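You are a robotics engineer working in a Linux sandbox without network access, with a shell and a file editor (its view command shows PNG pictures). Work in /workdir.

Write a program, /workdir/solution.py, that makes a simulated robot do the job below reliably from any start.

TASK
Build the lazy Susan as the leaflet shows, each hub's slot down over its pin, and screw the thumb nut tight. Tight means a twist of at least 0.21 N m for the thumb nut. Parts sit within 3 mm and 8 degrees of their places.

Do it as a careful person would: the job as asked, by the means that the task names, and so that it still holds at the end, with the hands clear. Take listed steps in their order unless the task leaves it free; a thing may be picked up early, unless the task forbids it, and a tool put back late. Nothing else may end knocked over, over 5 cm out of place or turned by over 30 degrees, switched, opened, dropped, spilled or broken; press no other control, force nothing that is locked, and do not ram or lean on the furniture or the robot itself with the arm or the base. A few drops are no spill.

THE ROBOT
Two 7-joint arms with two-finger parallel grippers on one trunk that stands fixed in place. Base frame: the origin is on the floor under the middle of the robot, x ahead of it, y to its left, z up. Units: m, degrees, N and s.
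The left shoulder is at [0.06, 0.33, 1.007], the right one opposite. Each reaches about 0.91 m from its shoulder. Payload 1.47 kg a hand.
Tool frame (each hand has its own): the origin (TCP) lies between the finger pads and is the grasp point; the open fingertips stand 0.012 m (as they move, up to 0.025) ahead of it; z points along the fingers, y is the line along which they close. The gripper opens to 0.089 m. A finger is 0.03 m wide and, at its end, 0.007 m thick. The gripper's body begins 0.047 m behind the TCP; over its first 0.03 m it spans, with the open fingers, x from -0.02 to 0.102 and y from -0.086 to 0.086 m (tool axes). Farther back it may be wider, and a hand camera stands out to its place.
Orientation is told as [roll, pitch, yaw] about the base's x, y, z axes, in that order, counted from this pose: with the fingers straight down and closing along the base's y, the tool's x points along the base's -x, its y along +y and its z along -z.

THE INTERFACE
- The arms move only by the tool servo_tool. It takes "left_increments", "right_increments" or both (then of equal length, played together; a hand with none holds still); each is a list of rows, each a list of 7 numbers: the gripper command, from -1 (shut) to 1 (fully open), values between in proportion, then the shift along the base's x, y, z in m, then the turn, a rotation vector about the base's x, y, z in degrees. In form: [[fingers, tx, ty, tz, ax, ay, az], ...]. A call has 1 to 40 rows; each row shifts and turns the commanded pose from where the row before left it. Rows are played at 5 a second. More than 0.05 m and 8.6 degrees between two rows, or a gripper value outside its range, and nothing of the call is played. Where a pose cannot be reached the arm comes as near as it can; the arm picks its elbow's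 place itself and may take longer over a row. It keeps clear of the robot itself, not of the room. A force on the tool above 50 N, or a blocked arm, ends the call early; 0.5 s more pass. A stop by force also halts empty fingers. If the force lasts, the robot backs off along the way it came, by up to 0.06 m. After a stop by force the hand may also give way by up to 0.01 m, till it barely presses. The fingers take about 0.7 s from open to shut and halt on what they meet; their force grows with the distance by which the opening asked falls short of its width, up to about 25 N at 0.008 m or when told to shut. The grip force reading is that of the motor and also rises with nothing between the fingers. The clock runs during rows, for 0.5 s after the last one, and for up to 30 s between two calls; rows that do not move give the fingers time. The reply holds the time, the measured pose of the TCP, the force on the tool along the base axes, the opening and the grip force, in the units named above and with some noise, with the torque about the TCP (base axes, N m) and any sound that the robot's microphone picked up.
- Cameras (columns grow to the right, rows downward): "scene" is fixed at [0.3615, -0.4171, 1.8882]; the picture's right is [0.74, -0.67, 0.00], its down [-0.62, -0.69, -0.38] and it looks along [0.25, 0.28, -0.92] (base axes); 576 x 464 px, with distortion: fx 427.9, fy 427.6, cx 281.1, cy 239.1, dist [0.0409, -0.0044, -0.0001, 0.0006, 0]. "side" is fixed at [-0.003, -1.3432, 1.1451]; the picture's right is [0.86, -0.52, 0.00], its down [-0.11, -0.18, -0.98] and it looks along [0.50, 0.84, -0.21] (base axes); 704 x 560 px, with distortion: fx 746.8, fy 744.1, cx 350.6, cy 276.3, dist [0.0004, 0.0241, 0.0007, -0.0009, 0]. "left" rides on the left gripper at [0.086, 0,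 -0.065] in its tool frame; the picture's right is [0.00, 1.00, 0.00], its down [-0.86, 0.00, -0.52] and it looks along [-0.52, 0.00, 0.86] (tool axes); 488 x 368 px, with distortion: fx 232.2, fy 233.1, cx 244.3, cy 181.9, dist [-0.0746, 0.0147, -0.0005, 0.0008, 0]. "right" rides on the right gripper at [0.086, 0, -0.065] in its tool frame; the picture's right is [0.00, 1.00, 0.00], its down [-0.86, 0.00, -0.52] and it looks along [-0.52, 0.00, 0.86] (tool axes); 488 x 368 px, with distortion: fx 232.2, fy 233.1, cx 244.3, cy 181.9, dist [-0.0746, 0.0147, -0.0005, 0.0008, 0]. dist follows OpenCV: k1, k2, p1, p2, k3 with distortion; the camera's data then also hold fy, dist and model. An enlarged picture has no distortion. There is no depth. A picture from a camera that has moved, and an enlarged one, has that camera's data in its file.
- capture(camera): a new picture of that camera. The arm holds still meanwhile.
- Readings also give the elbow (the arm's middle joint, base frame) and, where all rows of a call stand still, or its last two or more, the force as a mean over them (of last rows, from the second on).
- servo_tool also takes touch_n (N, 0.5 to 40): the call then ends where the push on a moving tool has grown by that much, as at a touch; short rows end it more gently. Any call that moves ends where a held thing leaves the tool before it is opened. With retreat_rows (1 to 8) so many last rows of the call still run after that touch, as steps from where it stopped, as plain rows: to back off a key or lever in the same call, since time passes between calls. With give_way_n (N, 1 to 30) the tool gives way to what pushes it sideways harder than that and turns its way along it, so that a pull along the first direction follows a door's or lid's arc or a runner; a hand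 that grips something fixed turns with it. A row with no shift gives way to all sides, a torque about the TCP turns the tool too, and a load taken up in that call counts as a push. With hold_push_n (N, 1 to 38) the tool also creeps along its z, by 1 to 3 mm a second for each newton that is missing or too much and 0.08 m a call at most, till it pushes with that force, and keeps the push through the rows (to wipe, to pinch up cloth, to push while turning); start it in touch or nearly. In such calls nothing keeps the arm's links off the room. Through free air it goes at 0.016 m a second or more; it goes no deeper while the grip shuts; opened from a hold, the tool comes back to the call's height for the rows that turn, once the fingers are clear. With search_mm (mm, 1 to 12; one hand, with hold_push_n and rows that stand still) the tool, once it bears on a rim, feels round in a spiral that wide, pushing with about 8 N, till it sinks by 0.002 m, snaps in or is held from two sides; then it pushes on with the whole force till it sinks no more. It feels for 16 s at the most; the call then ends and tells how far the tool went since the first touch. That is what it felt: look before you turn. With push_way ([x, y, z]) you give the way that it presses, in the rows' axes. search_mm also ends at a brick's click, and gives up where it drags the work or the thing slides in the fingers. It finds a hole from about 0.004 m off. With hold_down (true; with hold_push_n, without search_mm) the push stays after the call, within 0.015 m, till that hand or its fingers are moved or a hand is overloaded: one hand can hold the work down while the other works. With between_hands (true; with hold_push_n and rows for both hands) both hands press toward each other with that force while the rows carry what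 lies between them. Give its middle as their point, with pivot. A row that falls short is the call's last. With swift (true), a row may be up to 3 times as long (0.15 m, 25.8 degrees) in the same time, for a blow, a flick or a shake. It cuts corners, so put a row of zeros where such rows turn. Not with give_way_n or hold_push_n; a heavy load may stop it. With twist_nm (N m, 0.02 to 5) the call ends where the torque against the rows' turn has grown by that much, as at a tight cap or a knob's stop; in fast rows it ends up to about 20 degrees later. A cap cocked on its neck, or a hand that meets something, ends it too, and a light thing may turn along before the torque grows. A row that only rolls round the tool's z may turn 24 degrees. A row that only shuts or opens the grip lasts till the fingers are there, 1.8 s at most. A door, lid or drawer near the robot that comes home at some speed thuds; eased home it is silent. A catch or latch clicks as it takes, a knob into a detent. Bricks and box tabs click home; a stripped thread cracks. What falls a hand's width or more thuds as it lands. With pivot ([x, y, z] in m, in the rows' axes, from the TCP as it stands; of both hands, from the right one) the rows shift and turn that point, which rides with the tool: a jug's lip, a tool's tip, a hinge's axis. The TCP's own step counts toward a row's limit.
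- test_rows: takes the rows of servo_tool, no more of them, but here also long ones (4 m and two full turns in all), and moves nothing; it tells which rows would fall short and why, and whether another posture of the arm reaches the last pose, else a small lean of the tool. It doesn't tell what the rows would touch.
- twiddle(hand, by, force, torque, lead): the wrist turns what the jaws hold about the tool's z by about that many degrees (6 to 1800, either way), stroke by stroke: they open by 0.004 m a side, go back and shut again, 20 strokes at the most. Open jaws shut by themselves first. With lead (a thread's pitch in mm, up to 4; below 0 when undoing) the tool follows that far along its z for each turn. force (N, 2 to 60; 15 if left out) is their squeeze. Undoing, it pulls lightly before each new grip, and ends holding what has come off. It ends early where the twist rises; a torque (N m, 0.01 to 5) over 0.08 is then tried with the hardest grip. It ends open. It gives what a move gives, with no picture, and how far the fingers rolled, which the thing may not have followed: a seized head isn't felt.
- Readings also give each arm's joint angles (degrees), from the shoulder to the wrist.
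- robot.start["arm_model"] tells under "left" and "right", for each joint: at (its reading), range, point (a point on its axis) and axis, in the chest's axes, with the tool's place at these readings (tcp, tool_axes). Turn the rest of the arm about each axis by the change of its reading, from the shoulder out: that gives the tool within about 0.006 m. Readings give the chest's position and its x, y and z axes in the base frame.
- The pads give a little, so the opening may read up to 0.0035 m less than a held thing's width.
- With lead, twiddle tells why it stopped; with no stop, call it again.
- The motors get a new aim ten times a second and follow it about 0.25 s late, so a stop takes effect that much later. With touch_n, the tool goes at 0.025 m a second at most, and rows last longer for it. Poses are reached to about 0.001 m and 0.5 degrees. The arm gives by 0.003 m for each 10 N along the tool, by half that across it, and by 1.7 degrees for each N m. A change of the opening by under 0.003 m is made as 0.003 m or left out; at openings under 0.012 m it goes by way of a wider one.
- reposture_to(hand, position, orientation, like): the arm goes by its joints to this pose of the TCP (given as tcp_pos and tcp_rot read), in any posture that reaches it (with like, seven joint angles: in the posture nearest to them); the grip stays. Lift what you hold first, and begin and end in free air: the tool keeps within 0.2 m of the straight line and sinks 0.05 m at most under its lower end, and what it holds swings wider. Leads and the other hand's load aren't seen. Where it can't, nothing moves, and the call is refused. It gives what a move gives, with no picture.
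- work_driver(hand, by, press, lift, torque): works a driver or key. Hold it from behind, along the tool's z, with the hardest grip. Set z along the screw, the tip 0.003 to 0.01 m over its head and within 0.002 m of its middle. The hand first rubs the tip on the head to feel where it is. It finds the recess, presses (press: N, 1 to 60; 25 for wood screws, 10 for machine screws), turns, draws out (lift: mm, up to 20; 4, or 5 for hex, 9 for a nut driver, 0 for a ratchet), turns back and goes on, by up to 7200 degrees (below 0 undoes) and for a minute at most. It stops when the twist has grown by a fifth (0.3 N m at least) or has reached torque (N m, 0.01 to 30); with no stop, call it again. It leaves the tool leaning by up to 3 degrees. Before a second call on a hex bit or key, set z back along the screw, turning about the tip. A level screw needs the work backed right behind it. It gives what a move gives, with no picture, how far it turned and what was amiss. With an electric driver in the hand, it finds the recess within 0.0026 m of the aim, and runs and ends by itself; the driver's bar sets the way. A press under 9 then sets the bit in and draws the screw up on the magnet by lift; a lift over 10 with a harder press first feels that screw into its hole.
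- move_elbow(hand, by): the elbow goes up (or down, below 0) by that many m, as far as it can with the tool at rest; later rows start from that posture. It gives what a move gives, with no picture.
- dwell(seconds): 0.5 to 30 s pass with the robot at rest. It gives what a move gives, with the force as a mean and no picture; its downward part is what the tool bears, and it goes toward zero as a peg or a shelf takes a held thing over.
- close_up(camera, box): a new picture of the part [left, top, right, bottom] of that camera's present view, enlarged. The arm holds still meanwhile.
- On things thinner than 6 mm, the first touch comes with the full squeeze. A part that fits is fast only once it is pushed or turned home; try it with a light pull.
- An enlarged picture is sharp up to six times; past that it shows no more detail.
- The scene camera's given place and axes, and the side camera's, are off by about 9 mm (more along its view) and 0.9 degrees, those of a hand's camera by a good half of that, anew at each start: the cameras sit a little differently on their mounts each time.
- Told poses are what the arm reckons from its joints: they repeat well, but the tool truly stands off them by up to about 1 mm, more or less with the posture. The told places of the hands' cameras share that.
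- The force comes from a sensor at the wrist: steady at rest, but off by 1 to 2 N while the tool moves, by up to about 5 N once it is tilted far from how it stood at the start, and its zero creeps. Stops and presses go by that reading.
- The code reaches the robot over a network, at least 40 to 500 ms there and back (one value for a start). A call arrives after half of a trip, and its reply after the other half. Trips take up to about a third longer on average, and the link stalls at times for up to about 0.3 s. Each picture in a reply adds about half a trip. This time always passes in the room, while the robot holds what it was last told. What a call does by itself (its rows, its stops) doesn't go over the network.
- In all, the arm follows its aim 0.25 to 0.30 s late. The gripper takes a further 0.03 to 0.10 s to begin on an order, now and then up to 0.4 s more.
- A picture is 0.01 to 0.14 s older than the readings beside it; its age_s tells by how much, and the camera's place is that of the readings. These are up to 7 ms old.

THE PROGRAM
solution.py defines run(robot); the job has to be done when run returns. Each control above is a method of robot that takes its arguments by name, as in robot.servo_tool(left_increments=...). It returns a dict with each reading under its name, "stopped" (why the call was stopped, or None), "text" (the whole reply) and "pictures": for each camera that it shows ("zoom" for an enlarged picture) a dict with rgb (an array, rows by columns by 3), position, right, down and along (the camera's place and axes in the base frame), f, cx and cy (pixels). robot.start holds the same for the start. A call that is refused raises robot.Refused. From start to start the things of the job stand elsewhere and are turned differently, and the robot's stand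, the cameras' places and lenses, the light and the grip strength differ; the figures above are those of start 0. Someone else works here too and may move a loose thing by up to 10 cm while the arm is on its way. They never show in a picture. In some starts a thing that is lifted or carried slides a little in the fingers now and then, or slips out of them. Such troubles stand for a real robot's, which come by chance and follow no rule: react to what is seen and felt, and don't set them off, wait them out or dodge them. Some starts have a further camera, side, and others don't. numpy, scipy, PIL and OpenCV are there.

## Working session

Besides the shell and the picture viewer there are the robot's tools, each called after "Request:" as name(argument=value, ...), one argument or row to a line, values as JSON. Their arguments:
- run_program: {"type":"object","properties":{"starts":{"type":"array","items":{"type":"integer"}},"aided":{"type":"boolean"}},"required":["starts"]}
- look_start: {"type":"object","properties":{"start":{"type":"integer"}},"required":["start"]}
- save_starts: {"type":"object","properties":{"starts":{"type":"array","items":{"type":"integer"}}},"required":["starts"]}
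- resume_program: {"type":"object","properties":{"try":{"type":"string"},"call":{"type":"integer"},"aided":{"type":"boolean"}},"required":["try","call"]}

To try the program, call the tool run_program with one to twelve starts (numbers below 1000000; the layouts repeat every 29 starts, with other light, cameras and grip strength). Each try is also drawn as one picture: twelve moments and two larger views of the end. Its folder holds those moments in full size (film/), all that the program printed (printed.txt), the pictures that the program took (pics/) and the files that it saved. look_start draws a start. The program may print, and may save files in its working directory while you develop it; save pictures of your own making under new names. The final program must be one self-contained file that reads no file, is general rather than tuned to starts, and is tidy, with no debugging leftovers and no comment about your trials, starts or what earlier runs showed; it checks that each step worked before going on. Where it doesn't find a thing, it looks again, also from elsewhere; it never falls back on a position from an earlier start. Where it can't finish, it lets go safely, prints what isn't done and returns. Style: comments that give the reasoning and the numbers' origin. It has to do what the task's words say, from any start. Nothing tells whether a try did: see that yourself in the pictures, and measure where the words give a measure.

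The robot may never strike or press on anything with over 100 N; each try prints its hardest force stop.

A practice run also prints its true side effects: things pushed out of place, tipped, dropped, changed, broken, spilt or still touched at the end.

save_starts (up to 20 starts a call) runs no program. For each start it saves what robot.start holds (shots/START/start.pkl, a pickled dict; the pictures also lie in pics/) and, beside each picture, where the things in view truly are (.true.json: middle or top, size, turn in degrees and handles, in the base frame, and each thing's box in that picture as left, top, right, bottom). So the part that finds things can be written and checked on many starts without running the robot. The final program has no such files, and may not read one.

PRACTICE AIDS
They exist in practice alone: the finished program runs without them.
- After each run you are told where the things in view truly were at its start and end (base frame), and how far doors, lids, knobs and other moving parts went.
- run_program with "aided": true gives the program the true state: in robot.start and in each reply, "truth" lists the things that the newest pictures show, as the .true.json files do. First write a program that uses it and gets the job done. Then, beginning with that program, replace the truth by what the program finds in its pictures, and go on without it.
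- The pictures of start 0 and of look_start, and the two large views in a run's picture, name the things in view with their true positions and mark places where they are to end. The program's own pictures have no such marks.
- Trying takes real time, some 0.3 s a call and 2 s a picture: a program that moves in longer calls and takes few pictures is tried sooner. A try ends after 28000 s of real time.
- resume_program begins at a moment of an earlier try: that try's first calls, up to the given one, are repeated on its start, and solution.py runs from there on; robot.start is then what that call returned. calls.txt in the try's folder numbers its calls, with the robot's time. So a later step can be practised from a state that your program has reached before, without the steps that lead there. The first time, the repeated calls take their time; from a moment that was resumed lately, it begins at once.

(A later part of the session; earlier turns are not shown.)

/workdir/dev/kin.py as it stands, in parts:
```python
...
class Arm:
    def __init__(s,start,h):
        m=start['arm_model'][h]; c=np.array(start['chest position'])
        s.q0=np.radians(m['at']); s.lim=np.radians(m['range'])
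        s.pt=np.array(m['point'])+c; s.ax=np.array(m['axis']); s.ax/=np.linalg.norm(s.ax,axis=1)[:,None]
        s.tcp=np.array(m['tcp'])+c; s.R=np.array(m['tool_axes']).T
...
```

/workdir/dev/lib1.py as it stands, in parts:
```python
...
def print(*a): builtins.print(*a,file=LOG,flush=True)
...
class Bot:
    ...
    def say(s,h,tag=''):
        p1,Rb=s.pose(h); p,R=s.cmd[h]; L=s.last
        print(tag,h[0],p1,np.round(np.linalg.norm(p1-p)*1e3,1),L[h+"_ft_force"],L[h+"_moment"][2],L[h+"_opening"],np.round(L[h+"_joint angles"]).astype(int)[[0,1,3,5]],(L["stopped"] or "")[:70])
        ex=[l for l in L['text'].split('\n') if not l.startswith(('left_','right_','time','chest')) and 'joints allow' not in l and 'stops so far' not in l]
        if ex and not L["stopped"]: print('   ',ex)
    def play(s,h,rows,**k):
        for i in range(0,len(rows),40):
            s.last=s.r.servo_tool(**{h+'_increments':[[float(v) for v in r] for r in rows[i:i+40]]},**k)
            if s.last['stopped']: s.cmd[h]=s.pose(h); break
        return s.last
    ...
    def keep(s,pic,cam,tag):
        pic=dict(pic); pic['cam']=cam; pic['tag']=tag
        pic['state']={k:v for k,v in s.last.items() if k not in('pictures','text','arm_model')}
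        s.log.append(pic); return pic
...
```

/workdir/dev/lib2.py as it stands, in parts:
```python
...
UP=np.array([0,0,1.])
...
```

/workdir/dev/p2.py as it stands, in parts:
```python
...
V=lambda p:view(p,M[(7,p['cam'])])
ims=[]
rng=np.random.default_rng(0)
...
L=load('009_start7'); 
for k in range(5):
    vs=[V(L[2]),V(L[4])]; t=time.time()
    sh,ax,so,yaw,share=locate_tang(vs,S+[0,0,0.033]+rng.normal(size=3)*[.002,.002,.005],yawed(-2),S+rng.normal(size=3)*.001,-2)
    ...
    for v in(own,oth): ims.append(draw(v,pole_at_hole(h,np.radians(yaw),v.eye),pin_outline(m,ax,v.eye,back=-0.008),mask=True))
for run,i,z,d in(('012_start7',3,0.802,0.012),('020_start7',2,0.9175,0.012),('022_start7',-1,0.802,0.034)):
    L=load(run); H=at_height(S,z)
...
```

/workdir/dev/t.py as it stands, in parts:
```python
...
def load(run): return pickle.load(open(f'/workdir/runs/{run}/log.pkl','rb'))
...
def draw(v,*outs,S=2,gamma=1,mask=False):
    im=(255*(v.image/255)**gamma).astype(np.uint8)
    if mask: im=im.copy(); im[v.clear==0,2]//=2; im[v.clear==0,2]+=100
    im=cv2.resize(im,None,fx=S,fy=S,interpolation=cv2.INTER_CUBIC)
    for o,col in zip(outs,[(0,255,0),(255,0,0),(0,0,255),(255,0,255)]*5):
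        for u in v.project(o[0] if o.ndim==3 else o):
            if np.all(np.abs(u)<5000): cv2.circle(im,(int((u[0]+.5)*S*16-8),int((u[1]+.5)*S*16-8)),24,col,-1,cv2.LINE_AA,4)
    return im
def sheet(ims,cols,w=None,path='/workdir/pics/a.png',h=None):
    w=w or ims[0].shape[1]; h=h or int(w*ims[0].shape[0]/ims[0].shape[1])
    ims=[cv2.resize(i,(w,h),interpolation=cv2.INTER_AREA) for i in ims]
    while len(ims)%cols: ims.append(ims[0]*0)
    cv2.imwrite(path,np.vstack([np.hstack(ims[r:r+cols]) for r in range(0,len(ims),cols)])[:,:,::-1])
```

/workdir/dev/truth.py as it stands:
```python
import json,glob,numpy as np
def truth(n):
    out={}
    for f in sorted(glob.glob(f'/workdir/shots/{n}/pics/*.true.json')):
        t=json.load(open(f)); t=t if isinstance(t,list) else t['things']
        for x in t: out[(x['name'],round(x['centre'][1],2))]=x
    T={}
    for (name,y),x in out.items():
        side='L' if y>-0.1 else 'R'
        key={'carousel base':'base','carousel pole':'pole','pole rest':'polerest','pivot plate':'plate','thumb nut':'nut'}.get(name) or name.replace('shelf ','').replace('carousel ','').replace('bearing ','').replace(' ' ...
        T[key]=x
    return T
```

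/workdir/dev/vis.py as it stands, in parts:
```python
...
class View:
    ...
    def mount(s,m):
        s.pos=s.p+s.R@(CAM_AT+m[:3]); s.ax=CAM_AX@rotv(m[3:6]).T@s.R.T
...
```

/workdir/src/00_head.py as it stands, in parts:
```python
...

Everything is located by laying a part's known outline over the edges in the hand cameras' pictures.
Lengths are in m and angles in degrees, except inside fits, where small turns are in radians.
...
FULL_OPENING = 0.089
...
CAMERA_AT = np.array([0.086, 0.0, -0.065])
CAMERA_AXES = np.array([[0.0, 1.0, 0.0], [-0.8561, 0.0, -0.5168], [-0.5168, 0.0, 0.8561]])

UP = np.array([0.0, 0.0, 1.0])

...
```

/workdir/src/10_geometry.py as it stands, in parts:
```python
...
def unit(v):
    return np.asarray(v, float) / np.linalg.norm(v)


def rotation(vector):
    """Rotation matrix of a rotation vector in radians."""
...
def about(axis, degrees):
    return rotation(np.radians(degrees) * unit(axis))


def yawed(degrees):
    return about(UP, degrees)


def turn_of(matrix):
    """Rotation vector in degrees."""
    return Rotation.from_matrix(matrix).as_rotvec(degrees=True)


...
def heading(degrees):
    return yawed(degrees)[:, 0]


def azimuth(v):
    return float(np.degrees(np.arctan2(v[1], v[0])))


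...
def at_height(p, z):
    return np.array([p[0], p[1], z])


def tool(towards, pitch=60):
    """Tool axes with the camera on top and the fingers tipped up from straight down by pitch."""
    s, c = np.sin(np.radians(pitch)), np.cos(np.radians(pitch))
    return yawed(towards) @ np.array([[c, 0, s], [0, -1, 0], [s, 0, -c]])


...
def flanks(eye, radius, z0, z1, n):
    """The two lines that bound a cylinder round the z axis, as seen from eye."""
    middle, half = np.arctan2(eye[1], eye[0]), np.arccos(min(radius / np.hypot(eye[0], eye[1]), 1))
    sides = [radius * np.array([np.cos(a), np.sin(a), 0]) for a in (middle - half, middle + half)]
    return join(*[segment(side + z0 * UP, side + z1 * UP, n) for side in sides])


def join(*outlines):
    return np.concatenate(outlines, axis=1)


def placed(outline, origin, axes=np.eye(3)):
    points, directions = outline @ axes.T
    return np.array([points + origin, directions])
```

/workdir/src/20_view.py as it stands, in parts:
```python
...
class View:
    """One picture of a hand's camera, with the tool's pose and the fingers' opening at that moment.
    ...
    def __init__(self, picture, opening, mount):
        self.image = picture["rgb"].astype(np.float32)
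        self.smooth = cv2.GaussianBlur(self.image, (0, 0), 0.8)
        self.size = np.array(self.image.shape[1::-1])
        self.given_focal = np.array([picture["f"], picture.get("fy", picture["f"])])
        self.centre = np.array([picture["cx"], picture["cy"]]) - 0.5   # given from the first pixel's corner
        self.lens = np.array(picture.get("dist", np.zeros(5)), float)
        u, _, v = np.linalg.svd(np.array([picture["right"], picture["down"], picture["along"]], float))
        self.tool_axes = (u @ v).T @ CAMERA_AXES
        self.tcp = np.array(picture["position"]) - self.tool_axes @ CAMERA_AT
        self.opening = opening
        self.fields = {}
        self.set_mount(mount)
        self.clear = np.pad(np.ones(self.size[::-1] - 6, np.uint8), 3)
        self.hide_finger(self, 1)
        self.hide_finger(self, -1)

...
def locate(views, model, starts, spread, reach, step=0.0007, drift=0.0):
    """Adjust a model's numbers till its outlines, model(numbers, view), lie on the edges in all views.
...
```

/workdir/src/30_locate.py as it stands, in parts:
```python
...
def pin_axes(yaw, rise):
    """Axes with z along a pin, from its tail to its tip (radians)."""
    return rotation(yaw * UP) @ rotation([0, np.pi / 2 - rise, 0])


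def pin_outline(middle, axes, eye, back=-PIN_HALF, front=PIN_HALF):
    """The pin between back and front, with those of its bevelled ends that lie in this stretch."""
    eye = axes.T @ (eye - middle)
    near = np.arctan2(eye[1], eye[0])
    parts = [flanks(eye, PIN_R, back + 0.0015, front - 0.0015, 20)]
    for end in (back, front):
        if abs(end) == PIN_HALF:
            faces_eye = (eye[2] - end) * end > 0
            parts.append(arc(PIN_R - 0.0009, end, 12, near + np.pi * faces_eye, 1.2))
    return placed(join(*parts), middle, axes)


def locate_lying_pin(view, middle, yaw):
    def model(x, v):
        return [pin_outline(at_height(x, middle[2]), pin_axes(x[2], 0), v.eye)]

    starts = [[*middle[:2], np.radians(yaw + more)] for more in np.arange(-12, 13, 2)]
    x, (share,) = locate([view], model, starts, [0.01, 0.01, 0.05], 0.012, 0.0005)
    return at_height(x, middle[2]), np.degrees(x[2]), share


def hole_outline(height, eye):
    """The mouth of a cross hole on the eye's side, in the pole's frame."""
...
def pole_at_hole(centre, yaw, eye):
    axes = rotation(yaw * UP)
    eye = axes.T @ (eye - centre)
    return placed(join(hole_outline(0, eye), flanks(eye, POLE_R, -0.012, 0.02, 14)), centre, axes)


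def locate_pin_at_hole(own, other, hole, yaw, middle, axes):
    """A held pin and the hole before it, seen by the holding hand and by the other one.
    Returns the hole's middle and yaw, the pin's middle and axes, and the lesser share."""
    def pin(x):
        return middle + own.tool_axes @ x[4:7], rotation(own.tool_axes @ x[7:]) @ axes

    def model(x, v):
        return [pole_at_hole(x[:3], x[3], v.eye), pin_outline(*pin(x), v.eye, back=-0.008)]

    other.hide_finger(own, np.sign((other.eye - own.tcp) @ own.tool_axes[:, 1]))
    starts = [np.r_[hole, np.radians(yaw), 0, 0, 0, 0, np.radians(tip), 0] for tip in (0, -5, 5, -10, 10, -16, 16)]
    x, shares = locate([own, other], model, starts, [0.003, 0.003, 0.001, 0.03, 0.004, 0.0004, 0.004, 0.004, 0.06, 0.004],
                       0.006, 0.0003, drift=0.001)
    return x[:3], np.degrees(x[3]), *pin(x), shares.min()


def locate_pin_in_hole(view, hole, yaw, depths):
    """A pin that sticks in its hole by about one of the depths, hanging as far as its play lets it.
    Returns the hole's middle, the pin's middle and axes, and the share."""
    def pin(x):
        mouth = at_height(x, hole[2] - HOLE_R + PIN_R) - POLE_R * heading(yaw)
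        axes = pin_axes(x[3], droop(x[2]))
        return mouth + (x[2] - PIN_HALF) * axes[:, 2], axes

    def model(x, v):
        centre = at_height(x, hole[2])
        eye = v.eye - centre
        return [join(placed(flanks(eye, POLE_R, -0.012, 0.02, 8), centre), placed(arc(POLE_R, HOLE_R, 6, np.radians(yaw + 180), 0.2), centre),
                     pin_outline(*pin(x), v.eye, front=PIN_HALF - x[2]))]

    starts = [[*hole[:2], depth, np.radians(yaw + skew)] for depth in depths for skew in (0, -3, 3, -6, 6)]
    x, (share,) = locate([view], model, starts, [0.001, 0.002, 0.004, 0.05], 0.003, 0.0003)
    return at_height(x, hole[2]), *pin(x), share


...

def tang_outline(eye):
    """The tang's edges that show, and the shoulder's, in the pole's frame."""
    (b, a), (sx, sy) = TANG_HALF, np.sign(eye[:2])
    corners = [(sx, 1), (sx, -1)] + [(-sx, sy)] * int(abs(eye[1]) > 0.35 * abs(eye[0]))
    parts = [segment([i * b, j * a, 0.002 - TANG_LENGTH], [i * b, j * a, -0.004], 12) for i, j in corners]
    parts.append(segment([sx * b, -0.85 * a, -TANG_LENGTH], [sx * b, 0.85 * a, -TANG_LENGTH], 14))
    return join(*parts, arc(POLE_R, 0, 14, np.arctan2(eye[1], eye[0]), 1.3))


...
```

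View /workdir/pics/a.png

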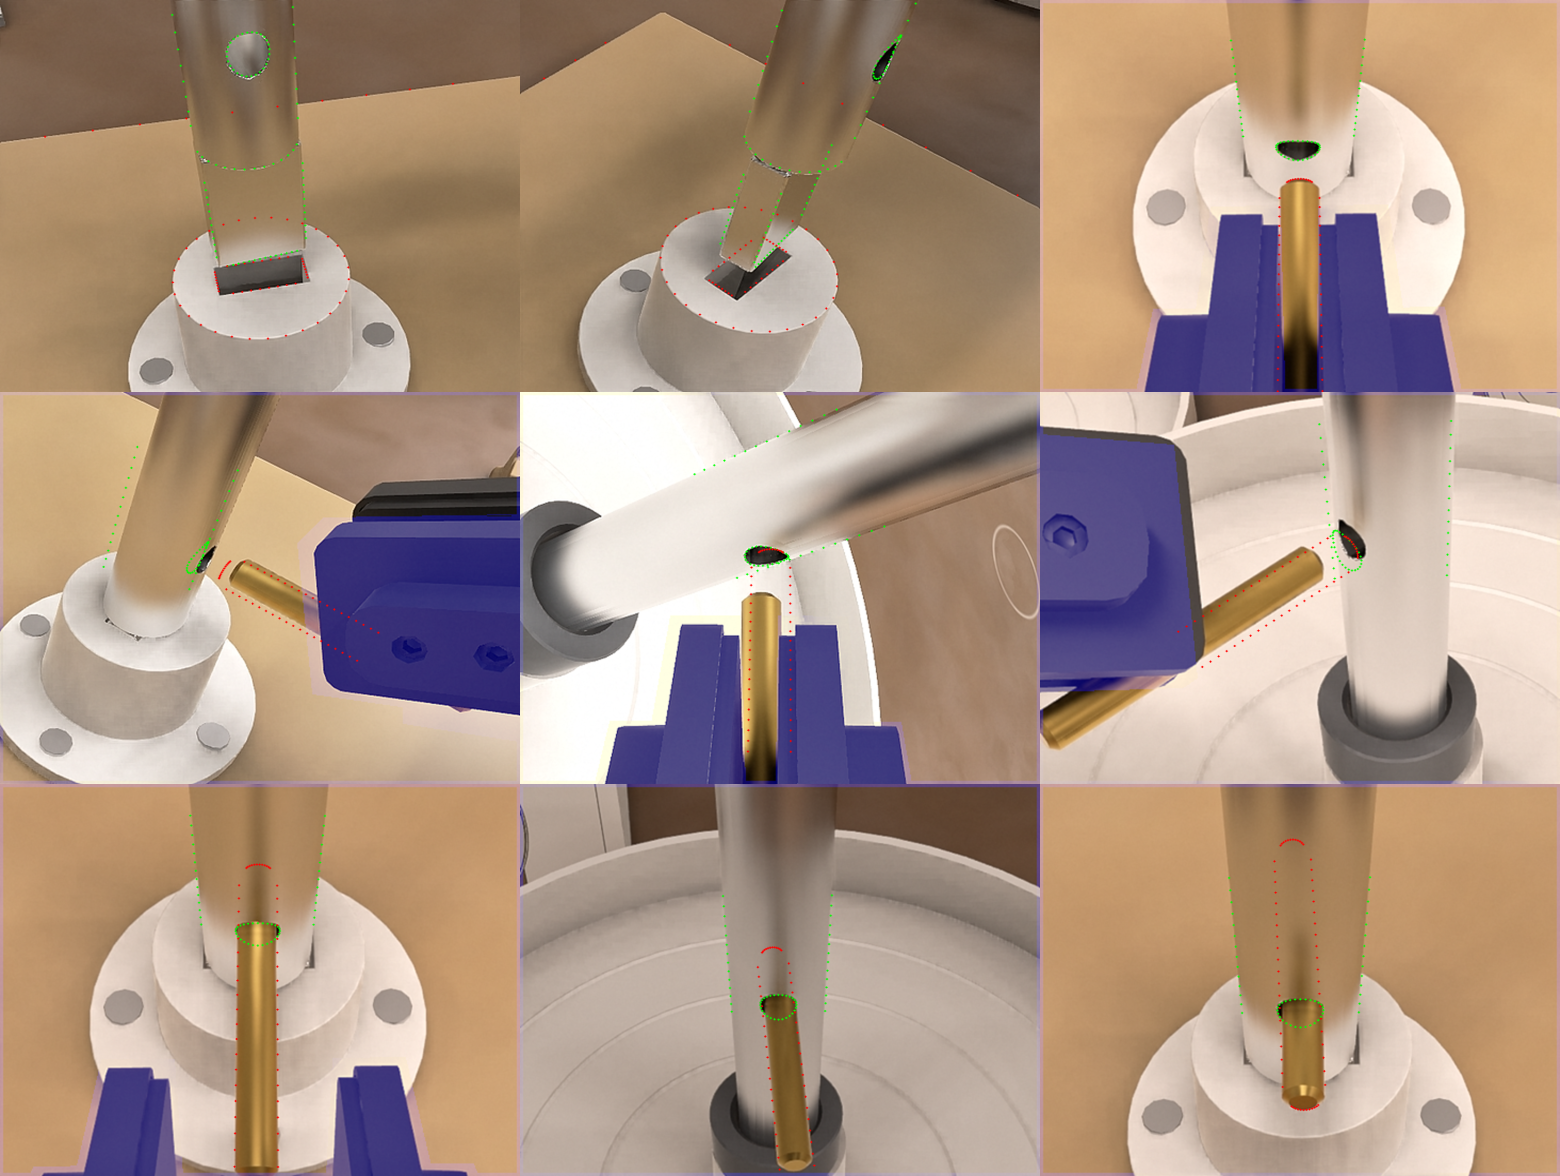

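```bash
cd /workdir; python3 - <<'E'
s=open('src/30_locate.py').read()
a=s.index('def pin_outline('); b=s.index('def locate_lying_pin')
s=s[:a]+'''def pin_outline(middle, axes, eye, back=-PIN_HALF, front=PIN_HALF):
    """The pin between back and front, with those of its bevelled ends that lie in this stretch.
    Points are denser near an end, since only they tell how far along its length the pin lies."""
    eye = axes.T @ (eye - middle)
    near = np.arctan2(eye[1], eye[0])
    parts = [flanks(eye, PIN_R, back + 0.0015, front - 0.0015, 14)]
    for end in (back, front):
        if abs(end) == PIN_HALF:
            faces_eye = (eye[2] - end) * end > 0
            parts += [flanks(eye, PIN_R, 0.76 * end, 0.95 * end, 7), arc(PIN_R - 0.0009, end, 12, near + np.pi * faces_eye, 1.2)]
    return placed(join(*parts), middle, axes)


'''+s[b:]
a=s.index('def locate_pin_in_hole('); b=s.index('def tang_outline')
s=s[:a]+'''def locate_pin_in_hole(views, hole, yaw, depths):
    """A pin that sticks in its hole by about one of the depths. It hangs askew as far as its play lets it.
    Returns the hole's middle, the pin's middle and axes, and the lesser share."""
    def pin(x):
        mouth = x[:3] - POLE_R * heading(yaw) + (PIN_R - HOLE_R) * UP
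        axes = pin_axes(x[4], x[5])
        return mouth + (x[3] - PIN_HALF) * axes[:, 2], axes

    def model(x, v):
        eye = yawed(-yaw) @ (v.eye - x[:3])
        pole = join(flanks(eye, POLE_R, 0.004, 0.02, 8), hole_outline(0, eye)[:, 3:12])
        return [join(placed(pole, x[:3], yawed(yaw)), pin_outline(*pin(x), v.eye, front=PIN_HALF - x[3]))]

    starts = [[*hole, depth, np.radians(yaw + skew), 0.001 / depth * (depth < PIN_HALF)] for depth in depths for skew in (0, -3, 3, -6, 6)]
    x, (share,) = locate(views, model, starts, [0.001, 0.001, 0.0005, 0.004, 0.05, 0.04], 0.003, 0.0003, drift=0.0015)
    return x[:3], *pin(x), share


'''+s[b:]
s=s.replace("0.006, 0.0003, drift=0.001)","0.006, 0.0003, drift=0.0015)")
open('src/30_locate.py','w').write(s)
s=open('dev/p2.py').read()
s=s.replace("for k in range(5):\n    vs","for k in range(1):\n    vs").replace("    for k in range(5):\n        own","    for k in range(10):\n        own")
a=s.index("for run,i,z,d in")
s=s[:a]+'''for run,i,j,z,d in(('012_start7',3,4,0.802,0.012),('020_start7',2,1,0.9175,0.012),('022_start7',-1,3,0.802,0.034)):
    L=load(run); H=at_height(S,z)
    for k in range(4):
        vs=[V(L[i])]+([V(L[j])] if run=='012_start7' else []); t=time.time(); h,m,ax,share=locate_pin_in_hole(vs,H+rng.normal(size=3)*[.0005,.001,0],-2,d+rng.normal()*.002+np.array([0,-.004,.004]))
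        print(run,h,(m-h)*1e3,ax[:,2],round(share,2),round(time.time()-t,1))
    for v in vs: ims.append(draw(v,pole_at_hole(h,np.radians(-2),v.eye),pin_outline(m,ax,v.eye),mask=True))
sheet(ims[2:],4,400,h=300)
'''
open('dev/p2.py','w').write(s)
E
python3 dev/p2.py | cut -c1-120
```

```text
tang [0.081  0.1084 7.8232] [-0.0959 -0.0842  3.2909] -2.0 0.86 1.6
011_start7 [ 0.7383 -0.1054  0.8017] -2.4 [-5.8846 -0.022   0.2215] [ 0.9994 -0.0357 -0.0036] 0.74 0.5
011_start7 [ 0.7382 -0.1054  0.8018] -2.5 [-5.8833 -0.0225  0.2229] [ 0.9994 -0.0357 -0.0039] 0.74 0.5
011_start7 [ 0.7383 -0.1053  0.8017] -2.5 [-5.8844 -0.022   0.2184] [ 0.9993 -0.0358 -0.0047] 0.74 0.6
011_start7 [ 0.7383 -0.1054  0.8017] -2.5 [-5.8863 -0.0239  0.2262] [ 0.9994 -0.0357 -0.0034] 0.74 0.6
011_start7 [ 0.7382 -0.1054  0.8017] -2.4 [-5.8825 -0.0215  0.2194] [ 0.9994 -0.0358 -0.0043] 0.74 0.5
011_start7 [ 0.7383 -0.1054  0.8017] -2.5 [-5.8836 -0.0202  0.2203] [ 0.9994 -0.0358 -0.0046] 0.74 0.6
011_start7 [ 0.7383 -0.1053  0.8017] -2.5 [-5.884  -0.0252  0.2201] [ 0.9994 -0.0357 -0.0034] 0.74 0.7
011_start7 [ 0.7383 -0.1054  0.8017] -2.5 [-5.8825 -0.0261  0.1792] [ 0.9993 -0.036  -0.0098] 0.74 0.8
011_start7 [ 0.7382 -0.1054  0.8018] -2.4 [-5.8899 -0.0176  0.2344] [ 0.9994 -0.0358 -0.0043] 0.74 0.7
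011_start7 [ 0.7383 -0.1054  0.8017] -2.5 [-5.8856 -0.0218  0.2246] [ 0.9994 -0.0357 -0.0039] 0.74 0.7
019_start7 [ 0.737  -0.1062  0.9171] -2.0 [-6.6101  0.6614 -0.5433] [ 0.9996 -0.0266  0.006 ] 0.93 0.4
019_start7 [ 0.737  -0.1063  0.917 ] -2.0 [-6.6146  0.6615 -0.5407] [ 0.9996 -0.0267  0.006 ] 0.93 0.4
019_start7 [ 0.7369 -0.1061  0.9172] -2.0 [-6.5982  0.6697 -0.5484] [ 0.9996 -0.0266  0.006 ] 0.89 0.5
019_start7 [ 0.737  -0.1062  0.9171] -2.0 [-6.603   0.6671 -0.5469] [ 0.9996 -0.0267  0.006 ] 0.89 0.2
019_start7 [ 0.737  -0.1062  0.9171] -2.0 [-6.6033  0.6643 -0.545 ] [ 0.9996 -0.0266  0.006 ] 0.89 0.3
019_start7 [ 0.737  -0.1063  0.917 ] -2.0 [-6.6129  0.6614 -0.5413] [ 0.9996 -0.0267  0.006 ] 0.93 0.3
019_start7 [ 0.737  -0.1063  0.9171] -2.0 [-6.6122  0.6607 -0.5434] [ 0.9996 -0.0267  0.006 ] 0.93 0.2
019_start7 [ 0.7369 -0.1061  0.9172] -2.0 [-6.5986  0.6674 -0.5469] [ 0.9996 -0.0266  0.006 ] 0.89 0.2
019_start7 [ 0.737  -0.1062  0.9171] -2.0 [-6.6089  0.6616 -0.5435] [ 0.9996 -0.0267  0.006 ] 0.93 0.3
019_start7 [ 0.737  -0.1062  0.9171] -2.0 [-6.6061  0.6665 -0.5443] [ 0.9996 -0.0266  0.006 ] 0.89 0.3
012_start7 [ 0.7381 -0.105   0.802 ] [-24.4933   1.0469  -1.5439] [ 0.996  -0.0475  0.076 ] 0.65 0.2
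012_start7 [ 0.7381 -0.105   0.8019] [-23.7912   1.0123  -1.4958] [ 0.996  -0.0474  0.0763] 0.66 0.2
012_start7 [ 0.7382 -0.105   0.8019] [-24.1349   1.0302  -1.5151] [ 0.996  -0.0475  0.0759] 0.65 0.4
012_start7 [ 0.7381 -0.105   0.802 ] [-21.5981   0.9063  -1.321 ] [ 0.996  -0.0473  0.0758] 0.71 0.4
020_start7 [ 0.7378 -0.1052  0.9173] [-26.9915  -0.7428  -2.9715] [0.9876 0.0606 0.1451] 0.85 0.1
020_start7 [ 0.7376 -0.1052  0.9175] [-24.2243  -0.5432  -1.9737] [0.9926 0.0589 0.106 ] 0.81 0.1
020_start7 [ 0.7378 -0.1052  0.9173] [-27.2715  -0.7737  -3.1411] [0.9865 0.0613 0.1521] 0.85 0.1
020_start7 [ 0.7376 -0.1053  0.9175] [-18.9358  -0.0822  -0.7866] [0.9982 0.0437 0.0409] 0.89 0.1
022_start7 [ 0.7362 -0.1053  0.8017] [ 2.5237  0.1014 -0.2591] [ 0.9997 -0.0191  0.0117] 0.89 0.1
022_start7 [ 0.7385 -0.1051  0.8019] [ 2.5309  0.4388 -0.3235] [0.9999 0.0089 0.0064] 0.87 0.1
022_start7 [ 0.7385 -0.1051  0.8018] [ 0.1303  0.3332 -0.3022] [0.9999 0.0002 0.0102] 0.92 0.1
022_start7 [ 0.7386 -0.1051  0.8018] [ 0.1054  0.3267 -0.3207] [ 1.     -0.0005  0.0083] 0.92 0.1
```

```bash
cd /workdir; cat > src/40_hand.py <<'E'


# ---------------------------------------------------------------- arms and hands

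class Unfinished(Exception):
    """The job cannot go on; the text tells why."""


class Mishap(Exception):
    """A step went wrong in a way that a new attempt may mend."""


class Arm:
    """An arm's kinematics, to tell which poses it reaches and in which posture."""

    def __init__(self, start, side):
        model, chest = start["arm_model"][side], np.array(start["chest position"])
        self.readings, self.limits = np.array(model["at"]), np.array(model["range"])
        self.points, self.directions = np.array(model["point"]) + chest, np.array(model["axis"])
        self.tcp, self.axes = np.array(model["tcp"]) + chest, np.array(model["tool_axes"]).T
        self.shoulder = self.points[0]

    def solve(self, tcp, axes, seed):
        """Joint angles near seed that reach a pose (damped Newton steps), or None."""
        joints = np.array(seed, float)
        for _ in range(60):
            turn, shift, points, directions = np.eye(3), np.zeros(3), [], []
            for point, direction, change in zip(self.points, self.directions, joints - self.readings):
                points.append(turn @ point + shift)
                directions.append(turn @ direction)
                own = about(direction, change)
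                turn, shift = turn @ own, shift + turn @ (point - own @ point)
            here = turn @ self.tcp + shift
            error = np.r_[tcp - here, 0.3 * np.radians(turn_of(axes @ (turn @ self.axes).T))]
            if np.linalg.norm(error) < 3e-4:
                return joints
            slopes = np.r_[np.cross(directions, here - points).T, 0.3 * np.transpose(directions)]
            step = np.degrees(slopes.T @ np.linalg.solve(slopes @ slopes.T + 1e-4 * np.eye(6), error))
            joints = np.clip(joints + step * min(1, 20 / np.abs(step).max()), *(self.limits + [2, -2]).T)
        return None


def line(start, end, point=ORIGIN, step=0.04, turn=8.0):
    """Poses (tcp, axes), one a row, that lead a point of the tool straight from one pose to another."""
    (a, a_axes), (b, b_axes) = start, end
    whole = turn_of(b_axes @ a_axes.T)
    a, b = a + a_axes @ point, b + b_axes @ point
    n = int(max(np.linalg.norm(b - a) / step, np.linalg.norm(whole) / turn)) + 1
    turned = [rotation(np.radians(whole) * (i + 1) / n) @ a_axes for i in range(n)]
    return [(a + (b - a) * (i + 1) / n - axes @ point, axes) for i, axes in enumerate(turned)]


# What a hand holds: its place and axes in the tool frame, and the opening that it was taken with.
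Load = namedtuple("Load", "kind place axes width")

# The robot's [roll, pitch, yaw] count from these tool axes.
FINGERS_DOWN = np.diag([-1.0, 1.0, -1.0])

# Elbow up and the wrist bent forward: from here the arm reaches both the table and the pole's top.
ELBOW_UP = (0, 25, 0, 140, 0, -50, 0)


class Hand:
    """One hand. Each move is reckoned from the pose last read, so a stop leaves no error behind."""

    def __init__(self, robot, side):
        self.robot, self.side, self.sign = robot, side, 1 if side == "left" else -1
        self.arm = Arm(robot.start, side)
        self.mount = np.zeros(7)
        self.order = FULL_OPENING
        self.load = None
        self.read(robot.start)

    def read(self, reply):
        self.tcp, self.force, self.moment, self.joints = (
            np.array(reply[f"{self.side}_{name}"]) for name in ("tcp_pos", "ft_force", "moment", "joint angles"))
        self.axes = Rotation.from_euler("xyz", reply[f"{self.side}_tcp_rot"], degrees=True).as_matrix() @ FINGERS_DOWN
        self.opening, self.stopped = reply[f"{self.side}_opening"], reply.get("stopped")
        if self.load and self.opening < 0.5 * self.load.width:
            kind, self.load = self.load.kind, None
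            raise Mishap(f"the {kind} slipped out of the fingers")

    @property
    def pose(self):
        return self.tcp, self.axes

    def at(self, point):
        """Where a point of the tool frame is."""
        return self.tcp + self.axes @ point

    def facing(self, place):
        """The azimuth from the shoulder to a place: the way of pointing that suits the arm best."""
        return azimuth(place - self.arm.shoulder)

    def play(self, poses, settle=2, **options):
        """Pass through poses, then stand for some rows: the arm runs 0.3 s late and pictures need it at rest."""
        fingers = min(2 * self.order / FULL_OPENING - 1, 1)
        rows = [[fingers, *(b - a), *turn_of(b_axes @ a_axes.T)] for (a, a_axes), (b, b_axes) in zip([self.pose] + poses, poses)]
        rows += [[fingers, 0, 0, 0, 0, 0, 0]] * settle
        for first in range(0, len(rows), 40):
            self.read(self.robot.servo_tool(**{self.side + "_increments": np.array(rows[first:first + 40]).tolist()}, **options))
            if self.stopped:
                break

    def is_at(self, tcp, axes):
        return np.linalg.norm(self.tcp - tcp) < 0.004 and np.linalg.norm(turn_of(axes @ self.axes.T)) < 2

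    def go(self, place, axes=None, point=ORIGIN, step=0.04):
        """Bring a point of the tool straight to a place, through free air."""
        axes = self.axes if axes is None else axes
        goal = place - axes @ point, axes
        for _ in range(3):
            self.play(line(self.pose, goal, point, step))
            if self.stopped:
                raise Mishap(f"the {self.side} arm was stopped: {self.stopped}")
            if self.is_at(*goal):
                return
            self.lift_elbow()
        raise Mishap(f"the {self.side} arm does not reach {np.round(goal[0], 2)}")

    def shift(self, by, step=0.04):
        self.go(self.tcp + by, step=step)

    def aim(self, place, axes=None, point=ORIGIN):
        """Like go, but as exactly as the motors' 1 mm steps allow."""
        axes = self.axes if axes is None else axes
        for _ in range(3):
            self.go(place, axes, point, 0.01)
            if np.abs(self.at(point) - place).max() < 0.0006:
                break

    def feel(self, place, force, point=ORIGIN, step=0.003):
        """Bring a point towards a place till the tool is pushed back by force; tell how far it fell short."""
        way = unit(place - self.at(point))
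        self.play(line(self.pose, (place - self.axes @ point, self.axes), step=step), touch_n=force)
        return (place - self.at(point)) @ way

    def lift_elbow(self):
        self.read(self.robot.move_elbow(hand=self.side, by=0.3))

    def reposture(self, tcp, axes, seed):
        joints = self.arm.solve(tcp, axes, seed)
        if joints is None:
            raise Mishap(f"the {self.side} arm does not reach {np.round(tcp, 2)}")
        angles = Rotation.from_matrix(axes @ FINGERS_DOWN).as_euler("xyz", degrees=True)
        self.read(self.robot.reposture_to(hand=self.side, position=tcp.tolist(), orientation=angles.tolist(), like=joints.tolist()))

    def set_fingers(self, opening):
        self.order = opening
        self.play([], 3)

    def grasp(self, kind, place, axes, width):
        """Shut on a thing with this place, axes and width. The pads centre it, and give by up to 3.5 mm."""
        self.set_fingers(0)
        if not width - 0.0036 < self.opening < width + 0.002:
            self.set_fingers(width + 0.016)
            raise Mishap(f"the fingers did not shut on the {kind}")
        self.load = Load(kind, self.axes.T @ (place - self.tcp) * [1, 0, 1], self.axes.T @ axes, self.opening)

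    def release(self, room=0.016):
        width, self.load = self.load.width, None
        self.set_fingers(width + room)

    def held(self):
        """Place and axes of what the hand holds."""
        return self.at(self.load.place), self.axes @ self.load.axes

    def saw_held(self, place, axes):
        self.load = self.load._replace(place=self.axes.T @ (place - self.tcp), axes=self.axes.T @ axes)

    def look(self, place=None, half=None):
        """The camera's whole picture, or an enlarged one that shows half (m) above and below a place."""
        if place is None:
            return View(self.robot.capture(camera=self.side)["pictures"][self.side], self.opening, self.mount)
        camera = self.robot.start["pictures"][self.side]
        size = np.array(camera["rgb"].shape[1::-1])
        q = CAMERA_AXES @ (self.axes.T @ (place - self.tcp) - CAMERA_AT - self.mount[:3])
        reach = size * min(half * camera["f"] / q[2] / size[1], 0.45)
        middle = np.clip(camera["f"] * q[:2] / q[2] + [camera["cx"], camera["cy"]], reach, size - reach)
        reply = self.robot.close_up(camera=self.side, box=np.r_[middle - reach, middle + reach].tolist())
        return View(reply["pictures"]["zoom"], self.opening, self.mount)
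E
sed -i 's/^UP = np.array(\[0.0, 0.0, 1.0\])/ORIGIN, UP = np.zeros(3), np.array([0.0, 0.0, 1.0])/' src/00_head.py
cat > dev/k1.py <<'E'
exec(open('/workdir/dev/t.py').read())
ch=set()
for n in range(29):
    s=pickle.load(open(f'/workdir/shots/{n}/start.pkl','rb')); ch.add((tuple(s['chest position']),str(np.round(s['chest axes'],2).tolist())))
print(ch)
A={h:Arm(s,h) for h in('left','right')}
def rng_(h,f,seed,azs):
    ok=[a for a in azs if (lambda q:q is not None and q[3]>55)(A[h].solve(*f(a),seed))]
    return (min(ok),max(ok)) if ok else None
for S in([0.72,-0.125],[0.72,-0.075],[0.802,-0.125],[0.802,-0.075]):
    print(S)
    for z in(0.80,1.045):
        f=lambda a:(np.r_[S,z]-tool(a)@[-0.015,0,0.02],tool(a))
        print('  round z',z,'L',rng_('left',f,ELBOW_UP,range(-100,20,5)),'R',rng_('right',f,ELBOW_UP,range(-50,100,5)))
    f=lambda a:(np.r_[S,1.03]-tool(a,82)@[-0.015,0,0.012],tool(a,82))
    print('  nut L',rng_('left',f,ELBOW_UP,range(-100,20,5)),'R',rng_('right',f,ELBOW_UP,range(-50,100,5)))
    for z in(0.893,0.93):
        f=lambda a:(np.r_[S,z]-tool(a,90)@[0,0,0.018],tool(a,90))
        print('  pole R',rng_('right',f,(-17,46,22,97,102,61,-146),range(0,120,5)),'L',rng_('left',f,ELBOW_UP,range(-120,0,5)))
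E
python3 dev/k1.py
```

```text
{((0.0002, 0.0, 1.0072), '[[1.0, -0.0, 0.0], [0.0, 1.0, 0.0], [0.0, 0.0, 1.0]]'), ((-0.0002, 0.0001, 1.0073), '[[1.0, -0.0, 0.0], [0.0, 1.0, 0.0], [0.0, 0.0, 1.0]]'), ((-0.0, -0.0002, 1.0068), '[[1.0, -0.0, 0.0], [0.0, 1.0, 0.0], [0.0, 0.0, 1.0]]'), ((0.0, -0.0002, 1.0069), '[[1.0, -0.0, 0.0], [0.0, 1.0, 0.0], [0.0, 0.0, 1.0]]'), ((0.0002, 0.0002, 1.0068), '[[1.0, 0.0, 0.0], [0.0, 1.0, 0.0], [0.0, 0.0, 1.0]]'), ((0.0001, 0.0001, 1.0069), '[[1.0, -0.0, 0.0], [0.0, 1.0, 0.0], [0.0, 0.0, 1.0]]'), ((-0.0001, -0.0, 1.0069), '[[1.0, -0.0, 0.0], [0.0, 1.0, 0.0], [0.0, 0.0, 1.0]]'), ((0.0001, 0.0, 1.007), '[[1.0, -0.0, 0.0], [0.0, 1.0, 0.0], [0.0, 0.0, 1.0]]'), ((-0.0, -0.0001, 1.0069), '[[1.0, 0.0, 0.0], [0.0, 1.0, 0.0], [0.0, 0.0, 1.0]]'), ((-0.0001, -0.0001, 1.0071), '[[1.0, -0.0, 0.0], [0.0, 1.0, 0.0], [0.0, 0.0, 1.0]]'), ((-0.0, -0.0, 1.0071), '[[1.0, -0.0, 0.0], [0.0, 1.0, 0.0], [0.0, 0.0, 1.0]]'), ((-0.0001, 0.0001, 1.007), '[[1.0, -0.0, 0.0], [0.0, 1.0, 0.0], [0.0, 0.0, 1.0]]'), ((-0.0, 0.0002, 1.007), '[[1.0, 0.0, 0.0], [0.0, 1.0, 0.0], [0.0, 0.0, 1.0]]'), ((0.0002, -0.0001, 1.0069), '[[1.0, -0.0, 0.0], [0.0, 1.0, 0.0], [0.0, 0.0, 1.0]]'), ((0.0, 0.0001, 1.007), '[[1.0, -0.0, 0.0], [0.0, 1.0, 0.0], [0.0, 0.0, 1.0]]'), ((0.0001, 0.0002, 1.0069), '[[1.0, -0.0, 0.0], [0.0, 1.0, 0.0], [0.0, 0.0, 1.0]]'), ((0.0, -0.0001, 1.007), '[[1.0, -0.0, 0.0], [0.0, 1.0, 0.0], [0.0, 0.0, 1.0]]'), ((-0.0001, 0.0, 1.007), '[[1.0, -0.0, 0.0], [0.0, 1.0, 0.0], [0.0, 0.0, 1.0]]'), ((-0.0, 0.0001, 1.0069), '[[1.0, -0.0, 0.0], [0.0, 1.0, 0.0], [0.0, 0.0, 1.0]]'), ((0.0002, -0.0, 1.007), '[[1.0, -0.0, 0.0], [0.0, 1.0, 0.0], [0.0, 0.0, 1.0]]'), ((-0.0001, -0.0, 1.0072), '[[1.0, 0.0, 0.0], [0.0, 1.0, 0.0], [0.0, 0.0, 1.0]]'), ((0.0, -0.0001, 1.0069), '[[1.0, -0.0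, 0.0], [0.0, 1.0, 0.0], [0.0, 0.0, 1.0]]'), ((-0.0001, -0.0, 1.0071), '[[1.0, -0.0, 0.0], [0.0, 1.0, 0.0], [0.0, 0.0, 1.0]]'), ((-0.0, 0.0, 1.007), '[[1.0, -0.0, 0.0], [0.0, 1.0, 0.0], [0.0, 0.0, 1.0]]'), ((-0.0001, 0.0002, 1.007), '[[1.0, 0.0, 0.0], [0.0, 1.0, 0.0], [0.0, 0.0, 1.0]]')}
[0.72, -0.125]
  round z 0.8 L (-70, -20) R (-25, 60)
  round z 1.045 L (-70, -20) R (-15, 50)
  nut L (-60, -10) R (-30, 65)
  pole R (35, 90) L (-60, -10)
  pole R (35, 95) L (-60, -10)
[0.72, -0.075]
  round z 0.8 L (-65, -10) R (-20, 60)
  round z 1.045 L (-65, -20) R (-10, 50)
  nut L (-60, 0) R (-20, 65)
  pole R (30, 90) L (-60, -5)
  pole R (35, 95) L (-60, -5)
[0.802, -0.125]
  round z 0.8 L (-40, -35) R (-10, 45)
  round z 1.045 L (-40, -30) R (-5, 50)
  nut L (-55, -25) R (-15, 45)
  pole R (20, 75) L None
  pole R (20, 75) L None
[0.802, -0.075]
  round z 0.8 L (-60, -10) R (0, 50)
  round z 1.045 L (-55, -5) R (-5, 55)
  nut L (-50, -15) R (-10, 45)
  pole R (25, 75) L (-40, -20)
  pole R (25, 75) L (-45, -15)
```

```bash
cd /workdir; ls src; tail -5 src/40_hand.py; grep -n "ORIGIN" src/00_head.py
```

```text
00_head.py
10_geometry.py
20_view.py
30_locate.py
35_spot.py
40_hand.py
        q = CAMERA_AXES @ (self.axes.T @ (place - self.tcp) - CAMERA_AT - self.mount[:3])
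        reach = size * min(half * camera["f"] / q[2] / size[1], 0.45)
        middle = np.clip(camera["f"] * q[:2] / q[2] + [camera["cx"], camera["cy"]], reach, size - reach)
        reply = self.robot.close_up(camera=self.side, box=np.r_[middle - reach, middle + reach].tolist())
        return View(reply["pictures"]["zoom"], self.opening, self.mount)
54:ORIGIN, UP = np.zeros(3), np.array([0.0, 0.0, 1.0])
```

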